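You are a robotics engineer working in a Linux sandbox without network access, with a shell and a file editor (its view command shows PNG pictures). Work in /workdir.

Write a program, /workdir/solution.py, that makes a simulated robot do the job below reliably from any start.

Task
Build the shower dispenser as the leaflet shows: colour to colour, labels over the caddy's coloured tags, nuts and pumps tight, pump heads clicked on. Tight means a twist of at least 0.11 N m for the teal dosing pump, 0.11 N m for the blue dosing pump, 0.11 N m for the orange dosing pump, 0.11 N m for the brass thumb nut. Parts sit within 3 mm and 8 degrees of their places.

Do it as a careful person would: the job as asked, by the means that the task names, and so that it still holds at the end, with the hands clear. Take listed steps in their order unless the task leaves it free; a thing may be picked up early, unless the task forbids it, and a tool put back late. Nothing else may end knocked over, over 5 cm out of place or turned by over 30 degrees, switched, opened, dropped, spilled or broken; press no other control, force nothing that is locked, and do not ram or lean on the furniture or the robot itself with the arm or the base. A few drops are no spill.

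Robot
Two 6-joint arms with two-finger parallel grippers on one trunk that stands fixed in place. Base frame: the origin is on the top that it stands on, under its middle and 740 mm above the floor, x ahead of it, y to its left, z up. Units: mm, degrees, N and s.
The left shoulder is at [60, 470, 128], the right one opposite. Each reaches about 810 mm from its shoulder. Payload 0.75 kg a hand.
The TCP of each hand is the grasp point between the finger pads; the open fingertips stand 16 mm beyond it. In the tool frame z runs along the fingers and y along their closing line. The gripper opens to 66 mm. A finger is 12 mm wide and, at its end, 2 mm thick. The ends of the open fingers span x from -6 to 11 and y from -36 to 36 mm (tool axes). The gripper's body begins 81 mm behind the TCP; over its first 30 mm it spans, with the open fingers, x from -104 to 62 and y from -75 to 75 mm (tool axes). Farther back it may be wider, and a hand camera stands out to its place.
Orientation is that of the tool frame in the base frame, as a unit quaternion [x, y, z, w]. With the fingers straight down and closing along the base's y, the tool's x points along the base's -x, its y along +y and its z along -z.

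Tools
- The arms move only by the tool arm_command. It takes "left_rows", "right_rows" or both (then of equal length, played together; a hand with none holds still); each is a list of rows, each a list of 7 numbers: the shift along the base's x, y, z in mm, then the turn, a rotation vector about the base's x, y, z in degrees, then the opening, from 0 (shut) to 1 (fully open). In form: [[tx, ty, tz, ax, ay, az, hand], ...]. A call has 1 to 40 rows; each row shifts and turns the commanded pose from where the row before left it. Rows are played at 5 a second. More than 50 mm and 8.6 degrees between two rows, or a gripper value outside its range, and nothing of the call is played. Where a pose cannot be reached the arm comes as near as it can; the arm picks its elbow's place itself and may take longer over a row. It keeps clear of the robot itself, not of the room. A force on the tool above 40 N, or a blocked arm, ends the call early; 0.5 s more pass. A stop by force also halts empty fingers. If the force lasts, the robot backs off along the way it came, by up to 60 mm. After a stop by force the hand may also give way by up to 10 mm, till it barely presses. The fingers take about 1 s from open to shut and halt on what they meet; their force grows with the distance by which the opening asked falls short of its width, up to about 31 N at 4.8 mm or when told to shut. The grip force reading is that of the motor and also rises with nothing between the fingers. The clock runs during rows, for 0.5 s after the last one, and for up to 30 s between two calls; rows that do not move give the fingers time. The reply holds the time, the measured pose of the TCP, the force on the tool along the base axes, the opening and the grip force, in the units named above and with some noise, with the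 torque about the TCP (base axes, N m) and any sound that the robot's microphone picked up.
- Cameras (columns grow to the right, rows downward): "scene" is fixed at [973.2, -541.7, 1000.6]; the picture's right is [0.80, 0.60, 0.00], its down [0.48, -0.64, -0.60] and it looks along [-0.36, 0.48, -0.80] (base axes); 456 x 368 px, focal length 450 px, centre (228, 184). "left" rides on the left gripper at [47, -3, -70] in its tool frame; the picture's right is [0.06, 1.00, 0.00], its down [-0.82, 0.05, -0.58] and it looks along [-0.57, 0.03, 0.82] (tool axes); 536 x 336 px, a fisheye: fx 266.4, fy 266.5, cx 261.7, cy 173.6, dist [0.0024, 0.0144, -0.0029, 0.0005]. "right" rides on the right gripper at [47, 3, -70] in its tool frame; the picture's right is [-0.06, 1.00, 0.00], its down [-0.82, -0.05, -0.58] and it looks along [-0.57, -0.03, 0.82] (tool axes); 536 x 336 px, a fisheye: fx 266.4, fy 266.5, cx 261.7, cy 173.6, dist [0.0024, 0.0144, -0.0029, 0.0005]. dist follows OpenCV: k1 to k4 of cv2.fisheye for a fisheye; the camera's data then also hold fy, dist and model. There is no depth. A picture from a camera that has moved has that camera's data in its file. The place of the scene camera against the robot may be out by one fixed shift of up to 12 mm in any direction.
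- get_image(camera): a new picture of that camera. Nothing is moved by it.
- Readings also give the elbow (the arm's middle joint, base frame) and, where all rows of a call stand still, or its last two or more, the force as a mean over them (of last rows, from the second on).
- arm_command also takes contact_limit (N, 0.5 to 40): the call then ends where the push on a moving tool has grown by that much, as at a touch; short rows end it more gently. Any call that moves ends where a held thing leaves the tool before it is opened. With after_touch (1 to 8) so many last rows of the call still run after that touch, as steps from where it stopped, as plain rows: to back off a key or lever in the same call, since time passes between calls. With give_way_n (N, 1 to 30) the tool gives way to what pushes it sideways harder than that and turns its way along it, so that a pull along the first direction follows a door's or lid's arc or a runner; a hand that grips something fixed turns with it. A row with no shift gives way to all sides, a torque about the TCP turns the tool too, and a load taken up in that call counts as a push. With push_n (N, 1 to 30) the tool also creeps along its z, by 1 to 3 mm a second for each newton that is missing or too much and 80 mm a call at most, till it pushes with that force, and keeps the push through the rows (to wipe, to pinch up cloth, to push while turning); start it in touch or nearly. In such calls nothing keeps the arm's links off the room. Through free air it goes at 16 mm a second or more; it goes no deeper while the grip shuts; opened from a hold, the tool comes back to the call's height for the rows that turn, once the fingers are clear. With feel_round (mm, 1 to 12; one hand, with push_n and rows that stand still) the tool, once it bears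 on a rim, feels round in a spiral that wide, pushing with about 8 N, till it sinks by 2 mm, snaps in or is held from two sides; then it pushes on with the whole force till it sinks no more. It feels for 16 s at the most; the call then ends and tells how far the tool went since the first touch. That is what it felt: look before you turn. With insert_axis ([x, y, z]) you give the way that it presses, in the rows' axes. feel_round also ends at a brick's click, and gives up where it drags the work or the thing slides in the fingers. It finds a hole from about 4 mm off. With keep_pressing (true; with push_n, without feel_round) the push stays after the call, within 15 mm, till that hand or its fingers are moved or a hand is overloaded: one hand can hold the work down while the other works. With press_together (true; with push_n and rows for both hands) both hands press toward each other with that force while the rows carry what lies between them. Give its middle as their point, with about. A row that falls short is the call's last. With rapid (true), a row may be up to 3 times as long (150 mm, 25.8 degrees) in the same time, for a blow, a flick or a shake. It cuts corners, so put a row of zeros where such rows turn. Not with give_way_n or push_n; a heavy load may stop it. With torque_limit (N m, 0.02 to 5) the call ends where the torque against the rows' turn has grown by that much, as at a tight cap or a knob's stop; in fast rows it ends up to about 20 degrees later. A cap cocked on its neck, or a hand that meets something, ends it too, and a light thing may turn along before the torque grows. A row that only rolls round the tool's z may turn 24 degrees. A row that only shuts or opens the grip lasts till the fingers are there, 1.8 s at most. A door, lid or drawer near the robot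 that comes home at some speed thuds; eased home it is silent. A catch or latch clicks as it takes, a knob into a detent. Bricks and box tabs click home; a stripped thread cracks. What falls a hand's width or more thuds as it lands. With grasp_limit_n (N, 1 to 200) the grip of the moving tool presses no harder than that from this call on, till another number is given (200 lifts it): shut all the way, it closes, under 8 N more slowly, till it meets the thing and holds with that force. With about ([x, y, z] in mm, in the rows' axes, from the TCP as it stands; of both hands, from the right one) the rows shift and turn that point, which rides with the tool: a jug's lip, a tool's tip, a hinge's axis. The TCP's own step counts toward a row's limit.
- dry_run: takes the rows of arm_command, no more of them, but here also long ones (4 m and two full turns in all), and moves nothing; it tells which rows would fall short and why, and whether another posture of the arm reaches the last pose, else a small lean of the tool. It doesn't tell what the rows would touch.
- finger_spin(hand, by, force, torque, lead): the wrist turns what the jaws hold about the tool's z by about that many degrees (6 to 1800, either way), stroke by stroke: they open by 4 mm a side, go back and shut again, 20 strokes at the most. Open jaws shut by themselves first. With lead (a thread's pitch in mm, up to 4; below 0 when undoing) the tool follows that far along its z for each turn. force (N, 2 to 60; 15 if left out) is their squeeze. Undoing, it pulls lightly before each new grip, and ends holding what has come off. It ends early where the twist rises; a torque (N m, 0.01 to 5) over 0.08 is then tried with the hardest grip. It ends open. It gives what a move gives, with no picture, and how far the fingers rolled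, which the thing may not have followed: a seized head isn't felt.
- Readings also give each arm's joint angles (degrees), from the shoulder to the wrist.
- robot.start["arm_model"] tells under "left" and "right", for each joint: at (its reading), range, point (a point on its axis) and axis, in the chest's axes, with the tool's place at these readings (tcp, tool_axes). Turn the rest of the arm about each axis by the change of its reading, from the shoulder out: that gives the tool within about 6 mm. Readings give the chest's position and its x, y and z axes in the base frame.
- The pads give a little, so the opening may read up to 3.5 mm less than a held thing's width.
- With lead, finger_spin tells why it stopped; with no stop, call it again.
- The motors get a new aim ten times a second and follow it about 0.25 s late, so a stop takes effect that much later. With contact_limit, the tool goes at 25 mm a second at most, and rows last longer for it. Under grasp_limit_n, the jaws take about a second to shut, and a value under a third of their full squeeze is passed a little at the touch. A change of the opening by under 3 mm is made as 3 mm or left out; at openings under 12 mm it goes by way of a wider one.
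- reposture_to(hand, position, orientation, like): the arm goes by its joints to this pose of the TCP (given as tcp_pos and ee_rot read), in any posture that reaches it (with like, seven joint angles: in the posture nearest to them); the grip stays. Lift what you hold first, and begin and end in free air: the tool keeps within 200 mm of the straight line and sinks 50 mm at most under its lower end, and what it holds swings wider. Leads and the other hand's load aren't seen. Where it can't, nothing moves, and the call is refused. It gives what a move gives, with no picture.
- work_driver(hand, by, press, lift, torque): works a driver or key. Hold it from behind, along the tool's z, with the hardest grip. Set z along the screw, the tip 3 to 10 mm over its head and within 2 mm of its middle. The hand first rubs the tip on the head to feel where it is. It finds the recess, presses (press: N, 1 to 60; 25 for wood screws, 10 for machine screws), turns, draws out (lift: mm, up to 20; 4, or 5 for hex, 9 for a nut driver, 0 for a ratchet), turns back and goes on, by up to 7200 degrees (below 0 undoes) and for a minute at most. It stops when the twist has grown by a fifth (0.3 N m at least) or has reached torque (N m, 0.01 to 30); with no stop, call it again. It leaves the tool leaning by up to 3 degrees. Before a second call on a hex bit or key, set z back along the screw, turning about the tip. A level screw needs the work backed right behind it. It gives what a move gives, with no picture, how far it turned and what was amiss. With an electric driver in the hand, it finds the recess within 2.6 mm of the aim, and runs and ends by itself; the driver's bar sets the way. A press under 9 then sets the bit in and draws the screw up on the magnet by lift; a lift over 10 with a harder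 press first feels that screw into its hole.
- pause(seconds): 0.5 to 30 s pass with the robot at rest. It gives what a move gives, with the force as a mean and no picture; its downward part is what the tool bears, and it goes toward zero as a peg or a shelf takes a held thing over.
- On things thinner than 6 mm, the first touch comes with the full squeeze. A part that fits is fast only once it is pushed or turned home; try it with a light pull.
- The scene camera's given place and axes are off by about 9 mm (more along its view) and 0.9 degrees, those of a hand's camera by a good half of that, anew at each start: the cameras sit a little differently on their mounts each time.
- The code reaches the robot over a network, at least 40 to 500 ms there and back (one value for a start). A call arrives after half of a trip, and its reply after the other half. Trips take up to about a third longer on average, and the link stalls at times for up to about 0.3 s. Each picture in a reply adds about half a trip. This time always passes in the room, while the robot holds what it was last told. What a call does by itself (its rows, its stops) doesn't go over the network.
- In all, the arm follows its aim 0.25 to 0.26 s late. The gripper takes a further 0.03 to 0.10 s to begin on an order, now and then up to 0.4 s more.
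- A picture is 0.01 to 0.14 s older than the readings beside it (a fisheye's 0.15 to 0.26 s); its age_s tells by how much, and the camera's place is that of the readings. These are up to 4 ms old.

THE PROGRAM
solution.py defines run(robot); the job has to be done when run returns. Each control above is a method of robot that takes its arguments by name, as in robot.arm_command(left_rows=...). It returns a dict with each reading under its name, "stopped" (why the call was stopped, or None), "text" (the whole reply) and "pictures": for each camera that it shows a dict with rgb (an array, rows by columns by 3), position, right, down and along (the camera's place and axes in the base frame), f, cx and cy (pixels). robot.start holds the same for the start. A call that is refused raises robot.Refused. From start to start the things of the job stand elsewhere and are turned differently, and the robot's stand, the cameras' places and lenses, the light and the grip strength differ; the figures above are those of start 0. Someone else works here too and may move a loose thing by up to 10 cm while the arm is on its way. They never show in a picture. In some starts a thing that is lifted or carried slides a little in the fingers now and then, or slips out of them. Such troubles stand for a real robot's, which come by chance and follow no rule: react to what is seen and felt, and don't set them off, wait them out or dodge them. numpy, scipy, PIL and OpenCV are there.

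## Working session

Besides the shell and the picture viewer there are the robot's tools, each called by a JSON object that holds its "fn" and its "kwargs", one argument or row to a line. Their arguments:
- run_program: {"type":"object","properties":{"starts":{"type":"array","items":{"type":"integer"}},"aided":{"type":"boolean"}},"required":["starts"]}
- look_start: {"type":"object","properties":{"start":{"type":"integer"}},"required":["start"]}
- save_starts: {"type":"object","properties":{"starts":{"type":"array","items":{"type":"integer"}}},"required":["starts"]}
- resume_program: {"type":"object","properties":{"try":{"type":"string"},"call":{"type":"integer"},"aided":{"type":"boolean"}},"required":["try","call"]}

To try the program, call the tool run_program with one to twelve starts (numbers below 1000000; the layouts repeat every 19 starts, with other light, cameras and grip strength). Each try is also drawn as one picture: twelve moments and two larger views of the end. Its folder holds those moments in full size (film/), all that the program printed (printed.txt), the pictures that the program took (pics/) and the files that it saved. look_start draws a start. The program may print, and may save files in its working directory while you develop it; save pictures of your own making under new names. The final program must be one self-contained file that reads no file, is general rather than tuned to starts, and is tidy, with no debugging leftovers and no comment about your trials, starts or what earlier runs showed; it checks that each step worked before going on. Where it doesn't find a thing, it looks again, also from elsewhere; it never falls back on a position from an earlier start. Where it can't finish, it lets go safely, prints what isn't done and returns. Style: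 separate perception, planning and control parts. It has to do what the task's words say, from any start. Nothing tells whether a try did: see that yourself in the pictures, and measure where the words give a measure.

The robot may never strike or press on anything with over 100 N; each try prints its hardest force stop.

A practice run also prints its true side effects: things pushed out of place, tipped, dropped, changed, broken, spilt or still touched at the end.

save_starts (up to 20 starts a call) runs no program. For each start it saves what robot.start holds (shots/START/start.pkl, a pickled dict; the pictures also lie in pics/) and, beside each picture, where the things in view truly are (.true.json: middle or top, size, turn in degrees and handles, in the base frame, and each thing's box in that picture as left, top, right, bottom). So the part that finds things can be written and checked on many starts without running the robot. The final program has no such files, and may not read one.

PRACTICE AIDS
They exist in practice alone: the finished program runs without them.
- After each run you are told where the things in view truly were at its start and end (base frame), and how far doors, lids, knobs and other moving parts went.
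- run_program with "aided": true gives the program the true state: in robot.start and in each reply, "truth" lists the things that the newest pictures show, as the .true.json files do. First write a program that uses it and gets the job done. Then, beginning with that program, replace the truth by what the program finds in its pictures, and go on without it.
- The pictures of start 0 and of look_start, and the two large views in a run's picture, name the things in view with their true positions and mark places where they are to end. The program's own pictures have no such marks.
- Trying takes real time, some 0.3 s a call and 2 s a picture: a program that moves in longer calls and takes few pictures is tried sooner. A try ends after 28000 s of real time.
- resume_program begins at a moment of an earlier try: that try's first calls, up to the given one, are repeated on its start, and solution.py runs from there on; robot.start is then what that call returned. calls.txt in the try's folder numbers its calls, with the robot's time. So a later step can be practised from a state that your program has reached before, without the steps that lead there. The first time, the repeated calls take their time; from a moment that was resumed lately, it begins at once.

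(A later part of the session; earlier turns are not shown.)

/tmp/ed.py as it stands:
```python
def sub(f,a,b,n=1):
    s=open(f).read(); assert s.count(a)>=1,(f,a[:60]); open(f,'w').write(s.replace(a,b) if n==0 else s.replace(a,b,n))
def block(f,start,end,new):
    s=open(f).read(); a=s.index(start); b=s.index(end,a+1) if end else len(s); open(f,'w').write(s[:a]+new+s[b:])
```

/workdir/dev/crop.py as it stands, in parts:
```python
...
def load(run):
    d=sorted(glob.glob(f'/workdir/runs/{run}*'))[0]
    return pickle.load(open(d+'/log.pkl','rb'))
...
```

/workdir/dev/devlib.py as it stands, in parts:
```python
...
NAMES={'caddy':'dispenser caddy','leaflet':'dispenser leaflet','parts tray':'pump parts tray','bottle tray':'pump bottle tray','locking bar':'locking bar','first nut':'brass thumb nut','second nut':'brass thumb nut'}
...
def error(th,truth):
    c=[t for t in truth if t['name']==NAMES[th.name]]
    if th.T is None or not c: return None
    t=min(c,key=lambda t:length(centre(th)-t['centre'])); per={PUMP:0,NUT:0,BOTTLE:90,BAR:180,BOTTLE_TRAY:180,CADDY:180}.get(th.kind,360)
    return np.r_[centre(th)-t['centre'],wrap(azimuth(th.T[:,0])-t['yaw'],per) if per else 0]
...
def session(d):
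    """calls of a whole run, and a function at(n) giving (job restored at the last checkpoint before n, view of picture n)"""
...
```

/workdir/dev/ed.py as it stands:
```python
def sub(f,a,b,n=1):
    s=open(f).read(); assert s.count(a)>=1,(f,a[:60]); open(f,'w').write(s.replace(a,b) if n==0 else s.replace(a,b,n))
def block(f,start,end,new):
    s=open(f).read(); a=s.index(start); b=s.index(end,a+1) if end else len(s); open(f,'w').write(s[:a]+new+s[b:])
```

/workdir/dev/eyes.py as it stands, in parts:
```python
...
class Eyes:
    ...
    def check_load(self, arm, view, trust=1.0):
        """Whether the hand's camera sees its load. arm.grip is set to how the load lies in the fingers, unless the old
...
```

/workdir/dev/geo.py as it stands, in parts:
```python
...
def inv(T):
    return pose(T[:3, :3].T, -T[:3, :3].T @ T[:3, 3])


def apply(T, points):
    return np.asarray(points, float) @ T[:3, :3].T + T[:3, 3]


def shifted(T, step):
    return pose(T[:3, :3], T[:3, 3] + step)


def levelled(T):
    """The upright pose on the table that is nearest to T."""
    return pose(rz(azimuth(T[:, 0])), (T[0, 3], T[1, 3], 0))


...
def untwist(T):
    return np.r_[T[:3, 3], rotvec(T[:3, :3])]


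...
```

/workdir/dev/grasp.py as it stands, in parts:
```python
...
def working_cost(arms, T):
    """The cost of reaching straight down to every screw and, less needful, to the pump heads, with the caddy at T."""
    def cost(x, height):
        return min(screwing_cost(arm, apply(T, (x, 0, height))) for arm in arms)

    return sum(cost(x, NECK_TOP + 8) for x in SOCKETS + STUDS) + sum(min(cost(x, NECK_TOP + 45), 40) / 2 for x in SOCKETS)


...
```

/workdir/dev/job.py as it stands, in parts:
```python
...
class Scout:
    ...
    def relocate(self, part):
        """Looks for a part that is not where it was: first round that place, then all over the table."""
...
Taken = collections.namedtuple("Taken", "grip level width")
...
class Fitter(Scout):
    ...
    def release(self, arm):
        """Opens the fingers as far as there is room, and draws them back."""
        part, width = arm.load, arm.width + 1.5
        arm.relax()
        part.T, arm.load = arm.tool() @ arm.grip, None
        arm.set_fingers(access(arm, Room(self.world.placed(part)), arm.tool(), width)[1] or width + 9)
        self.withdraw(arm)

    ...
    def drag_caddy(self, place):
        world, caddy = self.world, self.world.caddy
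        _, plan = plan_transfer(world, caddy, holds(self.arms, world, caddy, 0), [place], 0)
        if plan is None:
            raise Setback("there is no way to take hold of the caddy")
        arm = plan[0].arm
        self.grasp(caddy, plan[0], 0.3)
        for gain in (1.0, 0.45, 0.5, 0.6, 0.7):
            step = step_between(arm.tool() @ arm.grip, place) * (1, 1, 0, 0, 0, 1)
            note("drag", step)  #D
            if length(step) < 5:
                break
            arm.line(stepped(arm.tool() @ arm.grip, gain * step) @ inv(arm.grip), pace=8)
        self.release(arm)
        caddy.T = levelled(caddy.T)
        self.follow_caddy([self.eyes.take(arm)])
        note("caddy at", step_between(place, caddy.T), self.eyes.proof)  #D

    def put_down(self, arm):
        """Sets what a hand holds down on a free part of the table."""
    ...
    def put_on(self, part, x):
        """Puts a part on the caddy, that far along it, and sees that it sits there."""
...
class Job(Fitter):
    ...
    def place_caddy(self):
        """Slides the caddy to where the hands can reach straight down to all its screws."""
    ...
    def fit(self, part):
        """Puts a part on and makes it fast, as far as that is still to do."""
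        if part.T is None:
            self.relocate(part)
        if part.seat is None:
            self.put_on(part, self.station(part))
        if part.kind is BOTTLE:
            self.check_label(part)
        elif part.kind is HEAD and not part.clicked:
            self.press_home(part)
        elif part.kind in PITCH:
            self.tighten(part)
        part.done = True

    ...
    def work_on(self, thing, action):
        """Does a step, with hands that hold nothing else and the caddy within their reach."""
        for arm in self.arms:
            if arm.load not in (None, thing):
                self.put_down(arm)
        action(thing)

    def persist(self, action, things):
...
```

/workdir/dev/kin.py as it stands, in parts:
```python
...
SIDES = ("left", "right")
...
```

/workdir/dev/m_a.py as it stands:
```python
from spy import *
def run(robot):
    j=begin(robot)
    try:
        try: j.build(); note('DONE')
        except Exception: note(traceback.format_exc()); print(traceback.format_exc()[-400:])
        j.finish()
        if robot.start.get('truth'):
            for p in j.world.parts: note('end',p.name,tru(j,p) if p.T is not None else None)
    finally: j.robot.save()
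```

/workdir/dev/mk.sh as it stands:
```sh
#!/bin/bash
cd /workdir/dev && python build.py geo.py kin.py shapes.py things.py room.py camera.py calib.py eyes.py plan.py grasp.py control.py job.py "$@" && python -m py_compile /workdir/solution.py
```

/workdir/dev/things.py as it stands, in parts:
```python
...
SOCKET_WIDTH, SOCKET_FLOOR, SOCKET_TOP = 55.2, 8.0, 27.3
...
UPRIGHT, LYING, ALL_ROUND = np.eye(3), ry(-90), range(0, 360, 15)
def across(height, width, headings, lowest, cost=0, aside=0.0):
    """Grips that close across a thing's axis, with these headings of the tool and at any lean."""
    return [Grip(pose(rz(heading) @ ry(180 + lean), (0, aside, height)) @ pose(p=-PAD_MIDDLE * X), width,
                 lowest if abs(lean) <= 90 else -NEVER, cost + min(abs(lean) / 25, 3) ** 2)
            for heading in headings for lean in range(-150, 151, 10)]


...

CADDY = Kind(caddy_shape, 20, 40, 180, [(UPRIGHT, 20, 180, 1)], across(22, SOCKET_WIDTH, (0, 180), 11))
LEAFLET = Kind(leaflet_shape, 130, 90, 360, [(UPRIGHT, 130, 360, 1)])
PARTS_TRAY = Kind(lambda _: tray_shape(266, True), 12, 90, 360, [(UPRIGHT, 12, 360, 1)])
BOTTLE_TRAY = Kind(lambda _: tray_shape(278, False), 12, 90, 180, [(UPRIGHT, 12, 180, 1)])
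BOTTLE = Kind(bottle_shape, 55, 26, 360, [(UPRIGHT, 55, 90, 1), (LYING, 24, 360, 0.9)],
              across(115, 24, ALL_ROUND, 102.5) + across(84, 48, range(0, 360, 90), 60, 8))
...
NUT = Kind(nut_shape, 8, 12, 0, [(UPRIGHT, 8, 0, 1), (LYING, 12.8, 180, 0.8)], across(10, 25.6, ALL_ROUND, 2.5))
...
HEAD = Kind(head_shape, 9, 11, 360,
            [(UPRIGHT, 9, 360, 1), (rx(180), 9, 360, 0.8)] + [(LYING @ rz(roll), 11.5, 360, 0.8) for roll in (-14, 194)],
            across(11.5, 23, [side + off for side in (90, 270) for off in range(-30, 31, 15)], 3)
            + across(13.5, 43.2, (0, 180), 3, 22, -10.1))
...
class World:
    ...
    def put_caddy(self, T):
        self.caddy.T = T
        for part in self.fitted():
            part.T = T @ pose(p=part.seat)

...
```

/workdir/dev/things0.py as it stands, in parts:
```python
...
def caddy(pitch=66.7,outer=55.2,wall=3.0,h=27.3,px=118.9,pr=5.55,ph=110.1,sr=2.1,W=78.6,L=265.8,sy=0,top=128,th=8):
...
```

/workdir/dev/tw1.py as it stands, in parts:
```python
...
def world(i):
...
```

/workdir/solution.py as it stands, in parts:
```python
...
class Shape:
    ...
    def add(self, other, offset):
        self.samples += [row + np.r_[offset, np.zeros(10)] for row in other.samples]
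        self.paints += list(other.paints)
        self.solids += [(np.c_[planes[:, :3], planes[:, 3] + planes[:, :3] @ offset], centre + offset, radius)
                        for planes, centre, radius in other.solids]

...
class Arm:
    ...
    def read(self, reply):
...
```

```bash
cd /workdir/dev; cat > /tmp/e2.py <<'EOF'
from ed import *
f='job.py'
sub(f,'''        """Does a step, with hands that hold nothing else and the caddy within their reach."""
        for arm in self.arms:
            if arm.load not in (None, thing):
                self.put_down(arm)
        action(thing)
''','''        """Does a step for a thing, with hands that hold nothing else."""
        self.empty_hands(thing)
        action(thing)

    def empty_hands(self, keep=None):
        for arm in self.arms:
            if arm.load not in (None, keep):
                self.put_down(arm)
''')
sub(f,'''        if part.T is None:
            self.relocate(part)
        if part.seat is None:
            self.put_on(''','''        if part.kind is BOTTLE and working_cost(self.arms, self.world.caddy.T) > 100:
            self.empty_hands()
            self.place_caddy()
        if part.T is None:
            self.relocate(part)
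        if part.seat is None:
            self.put_on(''')
sub(f,'''        self.release(arm)
        caddy.T = levelled(caddy.T)
''','''        self.release(arm)
        world.put_caddy(levelled(caddy.T))
''')
sub('things.py','''[(UPRIGHT, 20, 180, 1)], across(22, SOCKET_WIDTH, (0, 180), 11))''','''[(UPRIGHT, 20, 180, 1)],
             [grip._replace(G=shifted(grip.G, x * X), cost=grip.cost + abs(x))
              for x in SOCKETS for grip in across(22, SOCKET_WIDTH, (0, 180), 11)])''')
EOF
python /tmp/e2.py; cat > tg8.py <<'EOF'
from devlib import *
import sys
# replays check_load over all held pictures of a run; prints changes
for d in sys.argv[1:]:
    C,at=session(d); S=pickle.load(open(f'/workdir/runs/{d}/snaps.pkl','rb')); cur=None; worst=[]
    for n in sorted(S):
        st=pickle.loads(S[n]); A=[(a,s) for a,s in zip(st['arms'],SIDES) if a['load']]
        if not A or A[0][1]!=C[n][1]['camera'] or A[0][0]['load']=='caddy':
            if not A: cur=None
            continue
        j,v=at(n); arm=v.arm
        if cur is None: cur=[arm.grip,Taken(arm.grip,arm.load.kind in (BOTTLE,NUT,HEAD),arm.width)]
        arm.grip,arm.taken=cur; b=arm.grip; t0=time.time()
        ok=j.eyes.check_load(arm,v); cur=[arm.grip,arm.taken]
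        ch=np.r_[apply(arm.grip,arm.load.kind.heart)-apply(b,arm.load.kind.heart),untwist(arm.grip@inv(b))[3:]]
        tr=[t for t in v.truth or [] if t['name']==NAMES[arm.load.name]]
        e=error(arm.load,v.truth) if tr else None
        if not ok or np.abs(ch).max()>1.5 or (e is not None and np.abs(e[:3]).max()>3): print(d[-7:],n,arm.load.name,ok,ch.round(1),np.round(j.eyes.proof,2),'err',e is not None and e.round(1),f'{time.time()-t0:.1f}s',flush=True)
        if e is not None: worst.append(e[:3])
    print(d,len(worst),np.std(worst,0),np.mean(worst,0))
EOF
./mk.sh spy.py m_a.py && (timeout 500 python tg8.py 025_start1 025_start2 > /tmp/o1.txt 2>&1 & timeout 500 python tg8.py 025_start3 025_start6 > /tmp/o2.txt 2>&1; wait; cat /tmp/o1.txt /tmp/o2.txt | cut -c1-170)
```

```text
_start1 69 teal bottle True [ 0.4  0.1 -2.4  0.3 -0.  -1.6] [0.7 0.5] err [ 1.3 -3.4  1.2  1.5] 0.0s
_start1 81 teal bottle True [-1.2  1.9 -0.7 -1.6 -1.  -0.2] [0.7 0.6] err [-2.7 -2.5  0.4  0.1] 0.0s
_start1 84 teal bottle True [0. 0. 0. 0. 0. 0.] [0.7 0.7] err [-3.2 -2.8 -0.   0. ] 0.0s
_start1 91 teal bottle True [ 0.6  0.4 -0.8 -0.7  0.5  2.2] [0.6 0.6] err [-2.6 -2.5  0.9 -1.6] 0.0s
_start1 93 teal bottle True [0. 0. 0. 0. 0. 0.] [0.5 0.6] err [-4.9 -1.9  1.1 -1.4] 0.0s
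_start1 96 teal bottle True [0. 0. 0. 0. 0. 0.] [0.5 0.6] err [-5.  -1.8  1.2 -1.1] 0.0s
_start1 98 teal bottle True [0. 0. 0. 0. 0. 0.] [0.5 0.6] err [-4.4 -1.2  1.1 -1.1] 0.0s
_start1 108 teal bottle True [0. 0. 0. 0. 0. 0.] [0.5 0.5] err [-5.  -0.5  0.8 -1. ] 0.0s
_start1 110 teal bottle True [0. 0. 0. 0. 0. 0.] [0.4 0.5 0.7] err [-6.5 -0.5  0.3  0.1] 0.1s
_start1 113 teal bottle True [0. 0. 0. 0. 0. 0.] [0.4 0.5 0.7] err [-6.3 -0.2  0.1 -0.1] 0.1s
_start1 115 teal bottle True [0. 0. 0. 0. 0. 0.] [0.4 0.5 0.7] err [-6.9 -0.5  0.7  0.3] 0.1s
SLID (0.31 0.42 0.66)
_start1 124 teal bottle True [ 8.4 -2.3  2.4  1.9 10.2  0.3] [0.3 0.4 0.7] err [-0.3 -2.8 -0.6  0.4] 0.1s
_start1 172 teal bottle True [ 0.3 -0.1 -0.4  0.1 -0.1  0.6] [0.7 0.7] err [ 0.1 -3.1  0.1 -0.2] 0.0s
_start1 174 teal bottle True [-0.  -0.   0.1  0.   0.   0.1] [0.7 0.7] err [ 0.4 -3.1  0.3 -0.3] 0.0s
_start1 184 teal bottle True [ 0.   0.2  0.  -0.2  0.1  0.3] [0.7 0.7] err [-0.1 -3.1  0.5 -0.5] 0.0s
_start1 191 teal bottle True [ 0.1 -0.2 -0.   0.2  0.1  0.5] [0.7 0.7] err [ 0.4 -3.2 -0.  -0.1] 0.0s
_start1 199 teal bottle True [-0.   0.1 -0.  -0.1 -0.1  0.1] [0.7 0.7] err [ 0.8 -3.4  0.   0.3] 0.0s
_start1 222 teal bottle True [-0.2  0.2  0.1 -0.2 -0.2  0. ] [0.7 0.7] err [ 0.7 -3.2  0.4  1.1] 0.0s
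_start1 238 teal bottle True [ 0.2  0.1  0.  -0.2  0.2  0.1] [0.7 0.7] err [ 0.2 -3.1  0.   0.7] 0.0s
_start1 243 teal bottle True [0. 0. 0. 0. 0. 0.] [0.7 0.7] err [ 0.6 -3.1  0.6  1.1] 0.0s
_start1 254 teal bottle True [ 0.6  0.4  0.1 -0.4  0.6  0.5] [0.7 0.7] err [ 0.1 -3.2  0.7  0.7] 0.0s
_start1 257 teal bottle True [0. 0. 0. 0. 0. 0.] [0.7 0.7] err [ 0.1 -3.4  0.2  1.5] 0.0s
_start1 259 teal bottle True [-0.1 -0.5 -0.4  0.6 -0.3  1.9] [0.7 0.7] err [ 0.6 -3.1  0.2 -0.3] 0.0s
_start1 268 teal bottle True [ 0.2  0.5  0.5 -0.6  0.5 -1.8] [0.7 0.7] err [ 0.4 -3.2 -0.3  0.8] 0.0s
_start1 284 teal bottle True [0. 0. 0. 0. 0. 0.] [0.7 0.7] err [ 0.8 -3.5  0.6  1.3] 0.0s
_start1 286 teal bottle True [ 0.  -0.3 -0.1  0.3 -0.  -0.1] [0.7 0.7] err [ 1.1 -3.1  0.2  1.4] 0.0s
_start1 294 teal bottle True [ 0.3  0.2  0.  -0.2  0.5  0.2] [0.7 0.7] err [ 1.3 -3.   0.5  2. ] 0.0s
_start1 296 teal bottle True [-0.1  0.2  0.  -0.2 -0.1  0.3] [0.7 0.7] err [ 1.3 -3.   0.5  1.1] 0.0s
_start1 299 teal bottle True [ 0.1 -0.1 -0.2  0.1 -0.  -0. ] [0.7 0.7] err [ 0.8 -3.5  0.5  0.6] 0.0s
_start1 315 teal bottle True [ 0.1 -0.3 -0.3  0.3 -0.1  0.3] [0.7 0.7] err [ 0.3 -3.   0.7  0.1] 0.0s
_start1 322 teal bottle True [ 0.6 -0.5  0.2  0.5  0.9 -0.3] [0.7 0.7] err [ 0.1 -3.5 -0.6  0.5] 0.0s
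_start1 383 teal bottle True [-0.1  0.1  1.  -0.5  0.6 -1.8] [0.7 0.7] err [ 0.9 -2.1 -1.   2.6] 0.0s
_start1 405 teal bottle True [ 0.1 -0.1 -0.3  0.1 -0.1  0.1] [0.7 0.7] err [ 0.5 -3.  -0.2  0.7] 0.0s
_start1 417 teal bottle True [ 0.  -1.1  0.9  1.   0.6 -2.1] [0.6 0.6] err [ 0.9 -2.7 -1.2  1.8] 0.0s
_start1 419 teal bottle True [ 0.6  0.2  0.6 -0.1  1.2  1.1] [0.7 0.6] err [ 1.  -3.2 -1.6  0.9] 0.0s
_start1 433 blue bottle True [ 0.2  0.1 -2.  -0.   0.3 -1. ] [0.7 0.6] err [ 1.2 -3.8  0.1  0.5] 0.0s
_start1 467 orange bottle True [-0.3  0.3 -2.2 -0.2  0.1  0.2] [0.6 0.4] err [ 0.2 -3.6  0.9 -0.6] 0.0s
_start1 496 locking bar True [-0.6  0.2 -1.2 -0.1 -0.2 -0.1] [0.7 0.5] err [ 0.5 -3.7  0.9 -0.4] 0.0s
_start1 511 locking bar True [-2.1  0.1 -1.7  0.  -1.  -0.1] [0.4 0.3 0.4] err [ 0.9 -0.2  1.9  0.4] 0.2s
_start1 736 blue pump True [ 2.1  0.1 -1.6 -1.2  0.1  0.7] [0.6 0.5] err [ 1.7  0.8 -0.5  0. ] 0.0s
_start1 802 orange pump True [ 1.1  0.1 -1.9 -0.4 -0.3  0.3] [0.5 0.5] err [ 0.5 -1.8 -0.1  0. ] 0.0s
_start1 818 orange pump True [ 1.7 -0.3 -5.4  0.5  0.7 -0.4] [0.7 0.4] err [1.3 2.6 0.2 0. ] 0.0s
_start1 886 teal pump True [-0.2  0.2 -1.6 -0.9  0.   0.8] [0.6 0.4] err [0.9 0.1 0.2 0. ] 0.0s
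_start1 902 teal pump True [ 0.9  0.2 -1.9  0.4 -0.2 -0.9] [0.6 0.6] err [ 0.4 -2.5 -0.1  0. ] 0.0s
_start1 904 teal pump True [-0.8 -0.3  2.2 -1.1  0.6  1.6] [0.6 0.6] err [-0.1 -2.  -1.9  0. ] 0.0s
_start1 972 teal pump head True [-0.2  0.1 -4.1 -0.   0.  -2.4] [0.7 0.3] err [ 1.5 -0.4  0.9  0.6] 0.0s
_start1 993 teal pump head True [0. 0. 0. 0. 0. 0.] [0.7 0.7] err [-1.1 -3.1 -0.3  0.1] 0.0s
_start1 1035 blue pump head True [-1.8  0.1  1.6 -0.1 -0.7 -0.9] [0.8 0.7] err [ 1.8  1.3 -4.  -0.3] 0.0s
_start1 1116 orange pump head True [ 0.9  0.1 -1.6 -0.  -0.  -0.5] [0.7 0.7] err [ 1.7  1.2 -1.1  0. ] 0.0s
025_start1 136 [1.6 1.3 0.8] [ 0.2 -2.2 -0. ]
_start2 72 teal bottle True [ 0.1  0.2 -2.4 -0.4 -0.3  0.3] [0.7 0.7] err [-5.7 -0.3 -0.  -0.3] 0.0s
_start2 74 teal bottle True [-0.3 -0.3  0.6  0.1 -0.  -0.2] [0.7 0.7] err [-7.9 -0.5  1.2 -0.1] 0.0s
_start2 76 teal bottle True [0. 0. 0. 0. 0. 0.] [0.7 0.7] err [-8.2 -0.   1.  -0.7] 0.0s
_start2 81 teal bottle True [-1.2 -0.4  0.1  0.3 -1.2  0.7] [0.7 0.7] err [-6.8 -1.  -0.2 -0.3] 0.0s
_start2 83 teal bottle True [-0.1  0.5  0.1 -0.7  0.1 -0.5] [0.7 0.7] err [-6.8 -0.   0.3  0.3] 0.0s
_start2 97 blue bottle True [ 0.6 -0.5  1.6  0.2  0.4 -0.4] [0.6 0.6] err [-6.1 -1.6 -0.3  0.5] 0.0s
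_start2 99 blue bottle True [-0.5  0.1  0.3 -0.1 -0.1  0.4] [0.7 0.7] err [-7.4 -1.1 -0.1  0.1] 0.0s
_start2 101 blue bottle True [0. 0. 0. 0. 0. 0.] [0.7 0.7] err [-7.  -1.2 -0.9 -0.7] 0.0s
_start2 108 blue bottle True [-0.9  0.6  0.2 -1.1 -0.5  2.3] [0.7 0.6] err [-7.9 -0.6 -0.4  0.5] 0.0s
_start2 110 blue bottle True [-0.5 -0.5 -0.2  0.6 -0.6 -0.6] [0.7 0.7] err [-6.9 -1.3 -1.2  0.4] 0.0s
_start2 130 orange bottle True [ 1.1 -0.8 -2.   0.8  0.2 -0.3] [0.6 0.6] err [-6.4 -1.1  1.8  0.3] 0.0s
_start2 132 orange bottle True [-0.6  0.2  0.7 -0.2 -0.1  0.1] [0.7 0.7] err [-7.7 -0.8  1.  -0. ] 0.0s
_start2 134 orange bottle True [0. 0. 0. 0. 0. 0.] [0.7 0.7] err [-7.4 -1.   0.6 -0.2] 0.0s
_start2 139 orange bottle True [0. 0. 0. 0. 0. 0.] [0.7 0.7] err [-7.9  0.1 -0.2  0.7] 0.0s
_start2 141 orange bottle True [ 1.   0.1 -0.7 -0.5  1.   1.2] [0.7 0.7] err [-7.2 -0.9  0.9 -0.6] 0.0s
_start2 144 orange bottle True [0. 0. 0. 0. 0. 0.] [0.7 0.7] err [-7.2 -0.9  0.7  0.3] 0.0s
_start2 146 orange bottle True [0. 0. 0. 0. 0. 0.] [0.7 0.7] err [-7.2 -1.1  0.7  0.1] 0.0s
_start2 159 orange bottle True [ 0.6  0.2  1.2 -0.1  1.2 -0.6] [0.7 0.7] err [-7.9 -0.6 -0.6  0.1] 0.0s
_start2 161 orange bottle True [ 0.  -0.1 -0.   0.1 -0.  -0. ] [0.7 0.7] err [-8.  -0.9 -0.7 -0. ] 0.0s
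_start2 177 locking bar True [-1.5 -0.3 -0.2 -0.1 -0.4 -0.1] [0.6 0.5] err [-5.3 -1.6 -0.4  0.4] 0.0s
_start2 179 locking bar True [ 0.2  0.  -0.2 -0.  -0.  -0. ] [0.7 0.7] err [-7.6 -0.6  0.1 -0. ] 0.0s
_start2 181 locking bar True [-0.1 -0.1  0.  -0.1  0.   0. ] [0.6 0.6] err [-7.7 -1.8  0.1  0.5] 0.0s
_start2 189 locking bar True [ 0.2  0.1 -0.1  0.2 -0.2 -0. ] [0.7 0.7] err [-7.7 -0.6  0.1  0.4] 0.0s
_start2 191 locking bar True [-0.1  0.   0.1  0.  -0.4  0. ] [0.7 0.6] err [-7.6 -0.9 -0.2  0.4] 0.0s
_start2 194 locking bar True [-0.1 -0.  -0.  -0.   0.1 -0. ] [0.7 0.7] err [-7.1 -0.3  0.2  0.4] 0.0s
_start2 196 locking bar True [0. 0. 0. 0. 0. 0.] [0.6 0.6] err [-7.8 -1.1  0.1  0.2] 0.0s
_start2 201 locking bar True [ 0.1  0.  -0.2  0.  -0.2 -0. ] [0.7 0.6] err [-6.9 -0.6 -0.3 -0. ] 0.0s
_start2 203 locking bar True [0. 0. 0. 0. 0. 0.] [0.6 0.6] err [-7.6 -1.2 -0.6  0.3] 0.0s
_start2 205 locking bar True [0. 0. 0. 0. 0. 0.] [0.5 0.5 0.5] err [-7.9 -0.9 -0.3  0.3] 0.2s
_start2 221 first nut True [-1.7  0.1  1.  -0.   0.  -0. ] [0.8 0.8] err [-6.2  4.3 -1.5  0. ] 0.0s
_start2 223 first nut True [ 0.2 -0.1 -0.5 -0.  -0.  -0. ] [0.8 0.8] err [-7.2  1.5 -1.1  0. ] 0.0s
_start2 254 second nut True [ 0.   0.1 -1.7  0.3 -0.   0.4] [0.8 0.7] err [-6.2  2.3  0.4  0. ] 0.0s
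_start2 256 second nut True [ 0.1 -0.1 -0.5 -0.2  0.2 -0.9] [0.7 0.7] err [-6.9  0.3  2.   0. ] 0.0s
_start2 258 second nut True [-0.1  0.   0.1  0.1 -0.  -0.3] [0.7 0.7] err [-7.8 -0.3  2.   0. ] 0.0s
_start2 263 second nut True [ 0.8 -0.  -1.2 -0.2  0.   2.6] [0.7 0.7] err [-6.2  1.1  2.3  0. ] 0.0s
_start2 348 first nut True [ 1.  -0.3  0.1 -0.  -0.1  0.4] [0.8 0.8] err [-7.1  0.2  0.4  0. ] 0.0s
_start2 350 first nut True [ 0.5  0.  -1.3 -0.4 -0.   0.6] [0.7 0.7] err [-6.3 -1.9  2.7  0. ] 0.0s
_start2 352 first nut True [0. 0. 0. 0. 0. 0.] [0.6 0.6] err [-6.9 -1.7  2.2  0. ] 0.0s
_start2 359 first nut True [ 0.4 -0.1 -0.4  0.1 -0.1 -0.1] [0.7 0.7] err [-5.9 -1.9  1.8  0. ] 0.0s
_start2 440 teal pump True [-0.7  0.1 -1.4 -0.  -1.7  1.3] [0.7 0.7] err [-5.5  3.  -2.5  0. ] 0.0s
_start2 442 teal pump True [ 0.4  0.  -0.8  1.5  1.2 -1. ] [0.6 0.5] err [-6.5  4.1 -1.2  0. ] 0.0s
_start2 457 teal pump True [-0.2  0.1 -0.9  0.8  0.3 -0.4] [0.7 0.6] err [-6.5  4.9 -1.6  0. ] 0.0s
_start2 459 teal pump True [0. 0. 0. 0. 0. 0.] [0.5 0.5 0.5] err [-8.1 -0.2  1.   0. ] 0.1s
_start2 461 teal pump True [0. 0. 0. 0. 0. 0.] [0.3 0.3 0.3] err [-7.7 -0.1  0.5  0. ] 0.1s
_start2 469 teal pump True [ 0.2  0.1  0.1 -1.2  0.8  0.8] [0.4 0.4 0.4] err [-8.1 -0.9  0.5  0. ] 0.1s
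_start2 478 teal pump True [0. 0. 0. 0. 0. 0.] [0.2 0.3 0.2] err [-7.5  0.4  0.2  0. ] 0.1s
_start2 527 blue pump True [-0.9 -0.   1.7 -0.7 -0.8  0.9] [0.6 0.5] err [-7.4  1.4  0.2  0. ] 0.0s
_start2 529 blue pump True [ 0.1 -0.  -0.1  0.1  0.  -0. ] [0.7 0.7] err [-6.6  1.1 -0.1  0. ] 0.0s
_start2 544 blue pump True [-1.4  0.1  1.1  0.6 -1.1 -0.5] [0.6 0.4] err [-7.   1.3  0.   0. ] 0.0s
_start2 546 blue pump True [0. 0. 0. 0. 0. 0.] [0.4 0.4 0.2] err [-7.4  0.   0.9  0. ] 0.1s
_start2 548 blue pump True [ 0.2  0.1  0.4  0.9 -0.2 -0.6] [0.4 0.3 0.2] err [-7.8 -0.6 -0.2  0. ] 0.1s
_start2 554 blue pump True [0. 0. 0. 0. 0. 0.] [0.2 0.3 0.2] err [-7.2 -0.1 -0.1  0. ] 0.1s
_start2 558 blue pump True [ 0.8 -0.  -1.7 -2.7  1.3  0.9] [0.4 0.3 0.5] err [-8.2 -0.4  1.7  0. ] 0.1s
_start2 611 orange pump True [ 2.7 -0.1 -1.3  0.2 -2.1 -0. ] [0.8 0.8] err [-9.6  2.7  3.   0. ] 0.0s
_start2 613 orange pump True [0. 0. 0. 0. 0. 0.] [0.5 0.6] err [-9.   0.6  3.5  0. ] 0.0s
_start2 624 orange pump True [-0.2  0.1 -1.2  0.4  4.  -1.5] [0.7 0.4] err [-7.2  5.   1.9  0. ] 0.0s
_start2 626 orange pump True [-0.2 -0.1  0.8  1.3 -0.1 -0.8] [0.5 0.5] err [-7.  -0.1  1.2  0. ] 0.0s
_start2 628 orange pump True [0. 0. 0. 0. 0. 0.] [0.5 0.5] err [-7.4  0.   0.8  0. ] 0.0s
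_start2 635 orange pump True [ 0.4 -0.  -0.7 -1.  -0.   1. ] [0.6 0.5] err [-7.3  0.1  1.2  0. ] 0.0s
_start2 639 orange pump True [ 0.4  0.1 -0.4 -0.3 -1.4  0.5] [0.5 0.4] err [-7.2  0.4  1.5  0. ] 0.0s
_start2 685 teal pump head True [-0.3  0.1  0.8  0.3  0.2 -0.7] [0.8 0.8] err [-6.5  2.5 -0.1  0.4] 0.0s
_start2 687 teal pump head True [-0.2 -0.1  0.2 -0.  -0.1  0. ] [0.8 0.8] err [-7.3  0.3 -1.2  0.1] 0.0s
_start2 703 teal pump head True [ 0.6 -0.3  2.6 -0.4 -0.3  0. ] [0.6 0.4] err [-6.3  0.7 -1.   0.1] 0.0s
_start2 705 teal pump head True [0. 0. 0. 0. 0. 0.] [0.7 0.7] err [-6.4 -1.4  0.7  0.5] 0.0s
_start2 707 teal pump head True [-0.1 -0.   0.3  0.1  0.   0.1] [0.7 0.7] err [-6.5 -1.   0.2  0.2] 0.0s
_start2 740 blue pump head True [0. 0. 0. 0. 0. 0.] [0.7 0.8] err [-6.3  2.5 -1.3 -0.1] 0.0s
_start2 742 blue pump head True [ 0.4  0.2 -1.6  0.  -0.2  0.6] [0.5 0.5] err [-6.9  4.4 -0.1 -1.4] 0.0s
_start2 753 blue pump head True [-0.8  0.1 -0.9  0.7 -0.  -1.3] [0.8 0.7] err [-7.6  4.6 -1.4 -0.3] 0.0s
_start2 756 blue pump head True [0. 0. 0. 0. 0. 0.] [0.8 0.8] err [-7.7 -0.8  0.2 -0.3] 0.0s
_start2 758 blue pump head True [0. 0. 0. 0. 0. 0.] [0.6 0.6] err [-8.8 -0.9 -0.2  0.1] 0.0s
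_start2 795 orange pump head True [ 0.8  0.2 -2.5 -0.4 -0.2  0.8] [0.8 0.7] err [-6.8  3.7 -0.  -0.2] 0.0s
_start2 797 orange pump head True [-0.6 -0.1  1.   0.4  0.3 -0.7] [0.8 0.7] err [-5.9  4.4 -1.9  0.5] 0.0s
_start2 810 orange pump head True [ 1.3  0.1 -2.1 -0.  -0.3 -0.4] [0.7 0.6] err [-6.7  4.3 -0.6  0.5] 0.0s
_start2 813 orange pump head True [0. 0. 0. 0. 0. 0.] [0.6 0.6] err [-7.6 -0.3  0.1 -0.2] 0.0s
_start2 815 orange pump head True [ 0.1 -0.   0.4  0.   0.1  0.1] [0.7 0.7] err [-7.7 -0.8 -0.4  0.1] 0.0s
025_start2 75 [0.8 1.9 1.1] [-7.2  0.3  0.3]
_start3 71 teal bottle True [-0.   0.3 -2.5 -0.1 -0.7 -0.9] [0.7 0.6] err [-3.3 -9.2  0.6 -0.9] 0.0s
_start3 73 teal bottle True [ 0.1  0.1  0.2 -0.1  0.1  0. ] [0.7 0.7] err [-1.7 -4.9  0.5 -0.6] 0.0s
_start3 75 teal bottle True [0. 0. 0. 0. 0. 0.] [0.7 0.7] err [-2.1 -3.8  0.1 -0.4] 0.0s
_start3 83 teal bottle True [-0.7  0.2  0.4 -0.3 -0.6  0.3] [0.7 0.7] err [-1.3 -5.  -0.6 -0.5] 0.0s
_start3 85 teal bottle True [ 0.3  0.  -0.2 -0.2  0.2  0.3] [0.7 0.7] err [-1.8 -4.3 -0.1 -0.6] 0.0s
_start3 101 blue bottle True [ 0.2 -0.1  1.3  0.1  0.6 -0. ] [0.6 0.6] err [-3.6 -7.6 -0.9 -0.6] 0.0s
_start3 103 blue bottle True [-0.1 -0.  -0.7  0.1 -0.4 -0.1] [0.6 0.6] err [-0.7 -5.2  0.5 -0. ] 0.0s
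_start3 105 blue bottle True [0. 0. 0. 0. 0. 0.] [0.6 0.7] err [-0.6 -4.8  0.   0.1] 0.0s
_start3 114 blue bottle True [0. 0. 0. 0. 0. 0.] [0.6 0.7] err [-1.  -5.9 -0.1 -0.5] 0.0s
_start3 116 blue bottle True [-0.4  0.2 -0.3 -0.1 -0.6 -0.6] [0.6 0.6] err [-1.3 -5.  -0.1 -0.2] 0.0s
_start3 133 orange bottle True [ 1.6 -0.1  1.  -0.3  0.1  0.7] [0.6 0.3] err [-4.5 -7.   1.4 -0.1] 0.0s
_start3 136 orange bottle True [-0.2  0.2  0.3 -0.  -0.1 -0.2] [0.6 0.6] err [-0.9 -4.6  0.2  0.1] 0.0s
_start3 138 orange bottle True [0. 0. 0. 0. 0. 0.] [0.6 0.6] err [-0.8 -4.4 -0.3 -0.8] 0.0s
_start3 146 orange bottle True [ 0.9  0.2  1.1 -0.1  1.4 -0.4] [0.6 0.6] err [-0.8 -4.1  0.3 -0.3] 0.0s
_start3 148 orange bottle True [-1.5 -0.1 -2.1 -0.1 -2.5  0.4] [0.6 0.6] err [-0.8 -4.3  0.4 -0.9] 0.0s
_start3 166 locking bar True [0. 0. 0. 0. 0. 0.] [0.6 0.6] err [-3.7 -8.2 -0.3 -0.2] 0.0s
_start3 168 locking bar True [0. 0. 0. 0. 0. 0.] [0.6 0.6] err [-0.5 -4.5 -0.1 -1. ] 0.0s
_start3 170 locking bar True [-0.   0.  -0.7 -0.2  0.2  0.2] [0.6 0.6] err [-1.5 -3.9  0.7 -0.9] 0.0s
_start3 179 locking bar True [0. 0. 0. 0. 0. 0.] [0.4 0.4 0.5] err [-0.9 -4.5  0.2 -0.4] 0.2s
_start3 181 locking bar True [0. 0. 0. 0. 0. 0.] [0.3 0.3 0.3] err [-1.  -3.4 -0.3 -0.4] 0.2s
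_start3 206 second nut True [ 0.5  0.   0.9 -0.1  0.1  1. ] [0.7 0.7] err [ 3.5 -4.5 -1.5  0. ] 0.0s
_start3 208 second nut True [ 0.1 -0.1  0.1  0.3 -0.1  0. ] [0.8 0.8] err [ 1.2 -3.9  1.5  0. ] 0.0s
_start3 210 second nut True [-0.1 -0.1  0.3  0.   0.2 -2.9] [0.8 0.8] err [ 0.5 -4.   0.6  0. ] 0.0s
_start3 215 second nut True [ 0.1  0.  -0.4 -0.1 -0.  -0.4] [0.8 0.8] err [ 0.8 -4.3  0.1  0. ] 0.0s
_start3 293 first nut True [-0.7 -0.1 -0.9 -0.  -0.3 -0.1] [0.8 0.8] err [ 3.8 -5.3 -1.8  0. ] 0.0s
_start3 295 first nut True [0. 0. 0. 0. 0. 0.] [0.8 0.8] err [-2.  -5.   0.7  0. ] 0.0s
_start3 297 first nut True [ 0.6 -0.  -0.3  0.1  0.1 -0.1] [0.8 0.8] err [-1.9 -5.3  0.8  0. ] 0.0s
_start3 302 first nut True [0. 0. 0. 0. 0. 0.] [0.8 0.8] err [-1.9 -4.9  0.3  0. ] 0.0s
_start3 391 teal pump True [-0.3 -0.1  0.6  1.   0.   0.7] [0.5 0.4 0.5] err [-0.6 -4.4  2.   0. ] 0.1s
_start3 393 teal pump True [0. 0. 0. 0. 0. 0.] [0.3 0.4 0.3] err [-0.1 -4.5  1.2  0. ] 0.1s
_start3 395 teal pump True [0. 0. 0. 0. 0. 0.] [0.2 0.3 0.2] err [ 0.1 -3.9  1.6  0. ] 0.1s
_start3 397 teal pump True [0. 0. 0. 0. 0. 0.] [0.3 0.4 0.3] err [-0.7 -4.2  1.8  0. ] 0.1s
_start3 409 teal pump True [0. 0. 0. 0. 0. 0.] [0.4 0.4 0.4] err [-1.4 -4.2  1.6  0. ] 0.1s
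_start3 411 teal pump True [-0.   0.1  0.  -1.5 -0.1 -1. ] [0.4 0.4 0.4] err [-0.1 -4.   2.   0. ] 0.1s
_start3 413 teal pump True [0. 0. 0. 0. 0. 0.] [0.4 0.4 0.4] err [ 0.1 -4.8  1.5  0. ] 0.1s
_start3 415 teal pump True [0. 0. 0. 0. 0. 0.] [0.4 0.4 0.4] err [ 0.  -4.9  2.   0. ] 0.1s
_start3 426 teal pump True [ 0.1 -0.1 -0.1  0.   0.2  0.2] [0.5 0.5 0.5] err [-0.9 -4.   1.7  0. ] 0.1s
_start3 428 teal pump True [-0.1  0.1  0.2  0.8 -0.3  0.4] [0.4 0.3 0.4] err [-0.4 -4.5  1.5  0. ] 0.1s
_start3 430 teal pump True [-0.1 -0.   0.1  0.8 -0.1  0.5] [0.3 0.3 0.3] err [-0.6 -4.5  2.   0. ] 0.1s
_start3 432 teal pump True [0. 0. 0. 0. 0. 0.] [0.3 0.4 0.4] err [-0.9 -5.2  1.4  0. ] 0.1s
_start3 443 teal pump True [ 0.2  0.  -0.2 -0.6  0.4 -0.4] [0.4 0.4 0.4] err [-0.4 -4.3  1.7  0. ] 0.1s
_start3 445 teal pump True [-0.  -0.  -0.  -0.5 -0.3 -0.3] [0.4 0.4 0.4] err [-0.7 -4.6  1.8  0. ] 0.1s
_start3 447 teal pump True [0. 0. 0. 0. 0. 0.] [0.4 0.4 0.4] err [-0.3 -4.5  1.8  0. ] 0.1s
_start3 449 teal pump True [0. 0. 0. 0. 0. 0.] [0.4 0.4 0.4] err [-0.6 -4.1  2.4  0. ] 0.1s
_start3 460 teal pump True [ 0.  -0.   0.1  0.2  0.2  0.1] [0.5 0.4 0.5] err [-1.4 -4.6  2.1  0. ] 0.1s
_start3 462 teal pump True [0. 0. 0. 0. 0. 0.] [0.4 0.4 0.4] err [ 0.1 -4.8  1.3  0. ] 0.1s
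_start3 464 teal pump True [0. 0. 0. 0. 0. 0.] [0.2 0.3 0.2] err [ 0.1 -4.5  2.   0. ] 0.1s
_start3 466 teal pump True [ 0.   0.  -0.   0.8  0.   0.5] [0.4 0.4 0.4] err [-0.7 -4.4  2.   0. ] 0.1s
_start3 478 teal pump True [ 0.3  0.  -0.5 -0.7 -0.2 -0.5] [0.6 0.6] err [ 3.5 -1.9  1.4  0. ] 0.0s
025_start3 50 [1.6 1.2 1. ] [-0.6 -4.7  0.8]
_start6 94 teal bottle True [ 1.1 -0.2 -2.   0.1  0.3 -0.2] [0.7 0.6] err [-7.3 -1.7  0.1 -0.6] 0.0s
_start6 96 teal bottle True [-0.3 -0.   0.7 -0.   0.1  0.2] [0.7 0.7] err [-7.4 -0.4 -0.  -0.5] 0.0s
_start6 98 teal bottle True [ 0.  -0.  -0.2  0.  -0.1 -0. ] [0.7 0.7] err [-7.6  0.4  0.6 -0.7] 0.0s
_start6 108 teal bottle True [ 0.3  0.1  0.2 -0.1  0.5  0.7] [0.7 0.6] err [-7.4 -0.1 -0.3 -0.3] 0.0s
_start6 110 teal bottle True [-0.   0.2 -0.5 -0.1 -0.3  0.3] [0.7 0.7] err [-8.1 -0.1  0.5 -0.8] 0.0s
_start6 124 blue bottle True [-0.4 -0.2 -1.2  0.1 -0.   0.3] [0.7 0.7] err [-7.2 -2.   0.6 -0.4] 0.0s
_start6 126 blue bottle True [-0.4 -0.   0.3  0.1 -0.  -0.2] [0.7 0.7] err [-7.3 -0.2 -0.3 -0.2] 0.0s
_start6 128 blue bottle True [-0.1 -0.   0.1  0.  -0.  -0.1] [0.7 0.7] err [-7.1 -0.5  0.2 -0.4] 0.0s
_start6 138 blue bottle True [-0.5 -0.1  0.2  0.1 -0.3 -1.5] [0.7 0.7] err [-7.6  0.7 -0.  -0.5] 0.0s
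_start6 140 blue bottle True [0. 0. 0. 0. 0. 0.] [0.6 0.7] err [-6.4  0.8 -0.  -0.7] 0.0s
_start6 154 orange bottle True [-0.6  0.2 -1.  -0.4  0.  -0.1] [0.5 0.5] err [-7.5 -1.7  0.2 -0.5] 0.0s
_start6 156 orange bottle True [0. 0. 0. 0. 0. 0.] [0.7 0.7] err [-7.4  0.4  1.1  0.2] 0.0s
_start6 158 orange bottle True [0. 0. 0. 0. 0. 0.] [0.7 0.7] err [-7.1  0.8  0.8 -0.2] 0.0s
_start6 166 orange bottle True [ 0.5 -0.2  0.5  0.4  0.7 -0.2] [0.7 0.6] err [-7.  -0.1  0.5  0.1] 0.0s
_start6 168 orange bottle True [0. 0. 0. 0. 0. 0.] [0.7 0.7] err [-6.7  0.9  0.6 -0. ] 0.0s
_start6 184 locking bar True [-1.1 -0.1 -0.6 -0.2 -0.2  0.4] [0.6 0.5] err [-6.5 -2.3 -0.3 -0.5] 0.0s
_start6 186 locking bar True [ 0.1 -0.   3.3  0.2  0.1 -0.3] [0.7 0.3] err [-6.6 -0.1  0.5 -0.4] 0.0s
_start6 188 locking bar True [0. 0. 0. 0. 0. 0.] [0.6 0.6] err [-6.7  0.7  1.  -0. ] 0.0s
_start6 193 locking bar True [-0.1  0.  -0.  -0.1  0.8 -0.1] [0.6 0.6] err [-6.5  0.5  0.3  0.3] 0.0s
_start6 195 locking bar True [0. 0. 0. 0. 0. 0.] [0.6 0.6] err [-7.5  0.5 -0.2  0. ] 0.0s
_start6 198 locking bar True [-0.1  0.  -0.5 -0.1  0.2  0.1] [0.6 0.6] err [-6.8  0.5 -0.1  0.2] 0.0s
_start6 200 locking bar True [0. 0. 0. 0. 0. 0.] [0.7 0.7] err [-7.2  0.5  0.8  0.3] 0.0s
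_start6 208 locking bar True [-0.  -0.  -0.2  0.1  1.  -0. ] [0.6 0.6] err [-7.1  0.8  0.2 -0. ] 0.0s
_start6 210 locking bar True [-0.   0.  -0.7 -0.2  0.1 -0.1] [0.6 0.6] err [-7.4  0.3  0.3  0.3] 0.0s
_start6 213 locking bar True [-0.1  0.   0.1  0.1 -0.1 -0. ] [0.6 0.6] err [-7.4  0.3 -0.   0.2] 0.0s
_start6 215 locking bar True [ 0.   0.  -0.1 -0.1  0.1  0.1] [0.7 0.7] err [-7.4  0.6  0.6  0.2] 0.0s
_start6 221 locking bar True [ 0.1  0.  -0.3  0.1  0.6 -0. ] [0.6 0.6] err [-7.5  0.8  0.4  0.3] 0.0s
_start6 223 locking bar True [ 0.1 -0.1 -1.  -0.1  0.2  0. ] [0.6 0.6] err [-7.2  1.   0.5 -0.6] 0.0s
_start6 226 locking bar True [-0.2 -0.   0.2 -0.1 -0.  -0.1] [0.6 0.6] err [-7.1  0.2 -0.1 -0.5] 0.0s
_start6 228 locking bar True [-0.  -0.  -0.1  0.   0.   0. ] [0.7 0.7] err [-6.6  1.   0.9  0.3] 0.0s
_start6 236 locking bar True [-0.1  0.1 -0.7  0.1 -1.  -0.2] [0.5 0.4 0.5] err [-7.1  1.1  1.1  0.2] 0.2s
_start6 238 locking bar True [0. 0. 0. 0. 0. 0.] [0.4 0.4 0.6] err [-7.4  1.2  0.5  0.2] 0.2s
_start6 252 first nut True [-0.4 -0.2 -0.8 -0.   0.1 -0. ] [0.8 0.8] err [-4.7  2.4 -1.2  0. ] 0.0s
_start6 254 first nut True [ 0.3  0.  -0.7  0.   0.   0. ] [0.8 0.8] err [-7.2 -0.1  0.5  0. ] 0.0s
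_start6 256 first nut True [0. 0. 0. 0. 0. 0.] [0.8 0.8] err [-7.5  0.1  0.4  0. ] 0.0s
_start6 269 first nut True [ 0.3  0.  -0.6  0.   0.1  0. ] [0.8 0.8] err [-7.3  0.6  0.6  0. ] 0.0s
_start6 271 first nut True [0. 0. 0. 0. 0. 0.] [0.8 0.8] err [-7.2  0.4  0.5  0. ] 0.0s
_start6 273 first nut True [-0.2 -0.   0.4 -0.  -0.1 -0. ] [0.8 0.8] err [-6.6  0.5  0.6  0. ] 0.0s
_start6 275 first nut True [0. 0. 0. 0. 0. 0.] [0.8 0.8] err [-7.2 -0.2  0.5  0. ] 0.0s
_start6 287 first nut True [0. 0. 0. 0. 0. 0.] [0.8 0.8] err [-6.7 -0.   0.2  0. ] 0.0s
_start6 289 first nut True [0. 0. 0. 0. 0. 0.] [0.8 0.8] err [-6.7  0.4  1.2  0. ] 0.0s
_start6 299 first nut True [0. 0. 0. 0. 0. 0.] [0.8 0.8] err [-7.2 -0.1  0.3  0. ] 0.0s
_start6 327 second nut True [ 0.1 -0.  -1.  -0.1 -0.   1.2] [0.8 0.8] err [-4.7  1.6  0.6  0. ] 0.0s
_start6 329 second nut True [0. 0. 0. 0. 0. 0.] [0.7 0.7] err [-6.4  1.1  1.8  0. ] 0.0s
_start6 331 second nut True [-0.  -0.1 -0.1 -0.3  0.1 -0.1] [0.6 0.6] err [-6.8  0.3  0.7  0. ] 0.0s
_start6 339 second nut True [-0.  -0.  -0.1  0.4  0.  -0.2] [0.8 0.8] err [-7.2  1.3  0.6  0. ] 0.0s
025_start6 46 [0.6 0.9 0.5] [-7.   0.3  0.4]
```

```bash
cd /workdir/dev; ./mk.sh spy.py m_a.py && python - <<'EOF'
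import ast,builtins,sys
src=open('/workdir/solution.py').read(); t=ast.parse(src)
defined=set(dir(builtins))|{'note','tru','checkpoint'}
for n in ast.walk(t):
    if isinstance(n,(ast.FunctionDef,ast.ClassDef)): defined.add(n.name)
    elif isinstance(n,ast.Name) and isinstance(n.ctx,ast.Store): defined.add(n.id)
    elif isinstance(n,ast.arg): defined.add(n.arg)
    elif isinstance(n,(ast.Import,ast.ImportFrom)): defined|={(a.asname or a.name).split('.')[0] for a in n.names}
    elif isinstance(n,ast.ExceptHandler) and n.name: defined.add(n.name)
print({n.id for n in ast.walk(t) if isinstance(n,ast.Name) and n.id not in defined})
EOF
```

```text
set()
```

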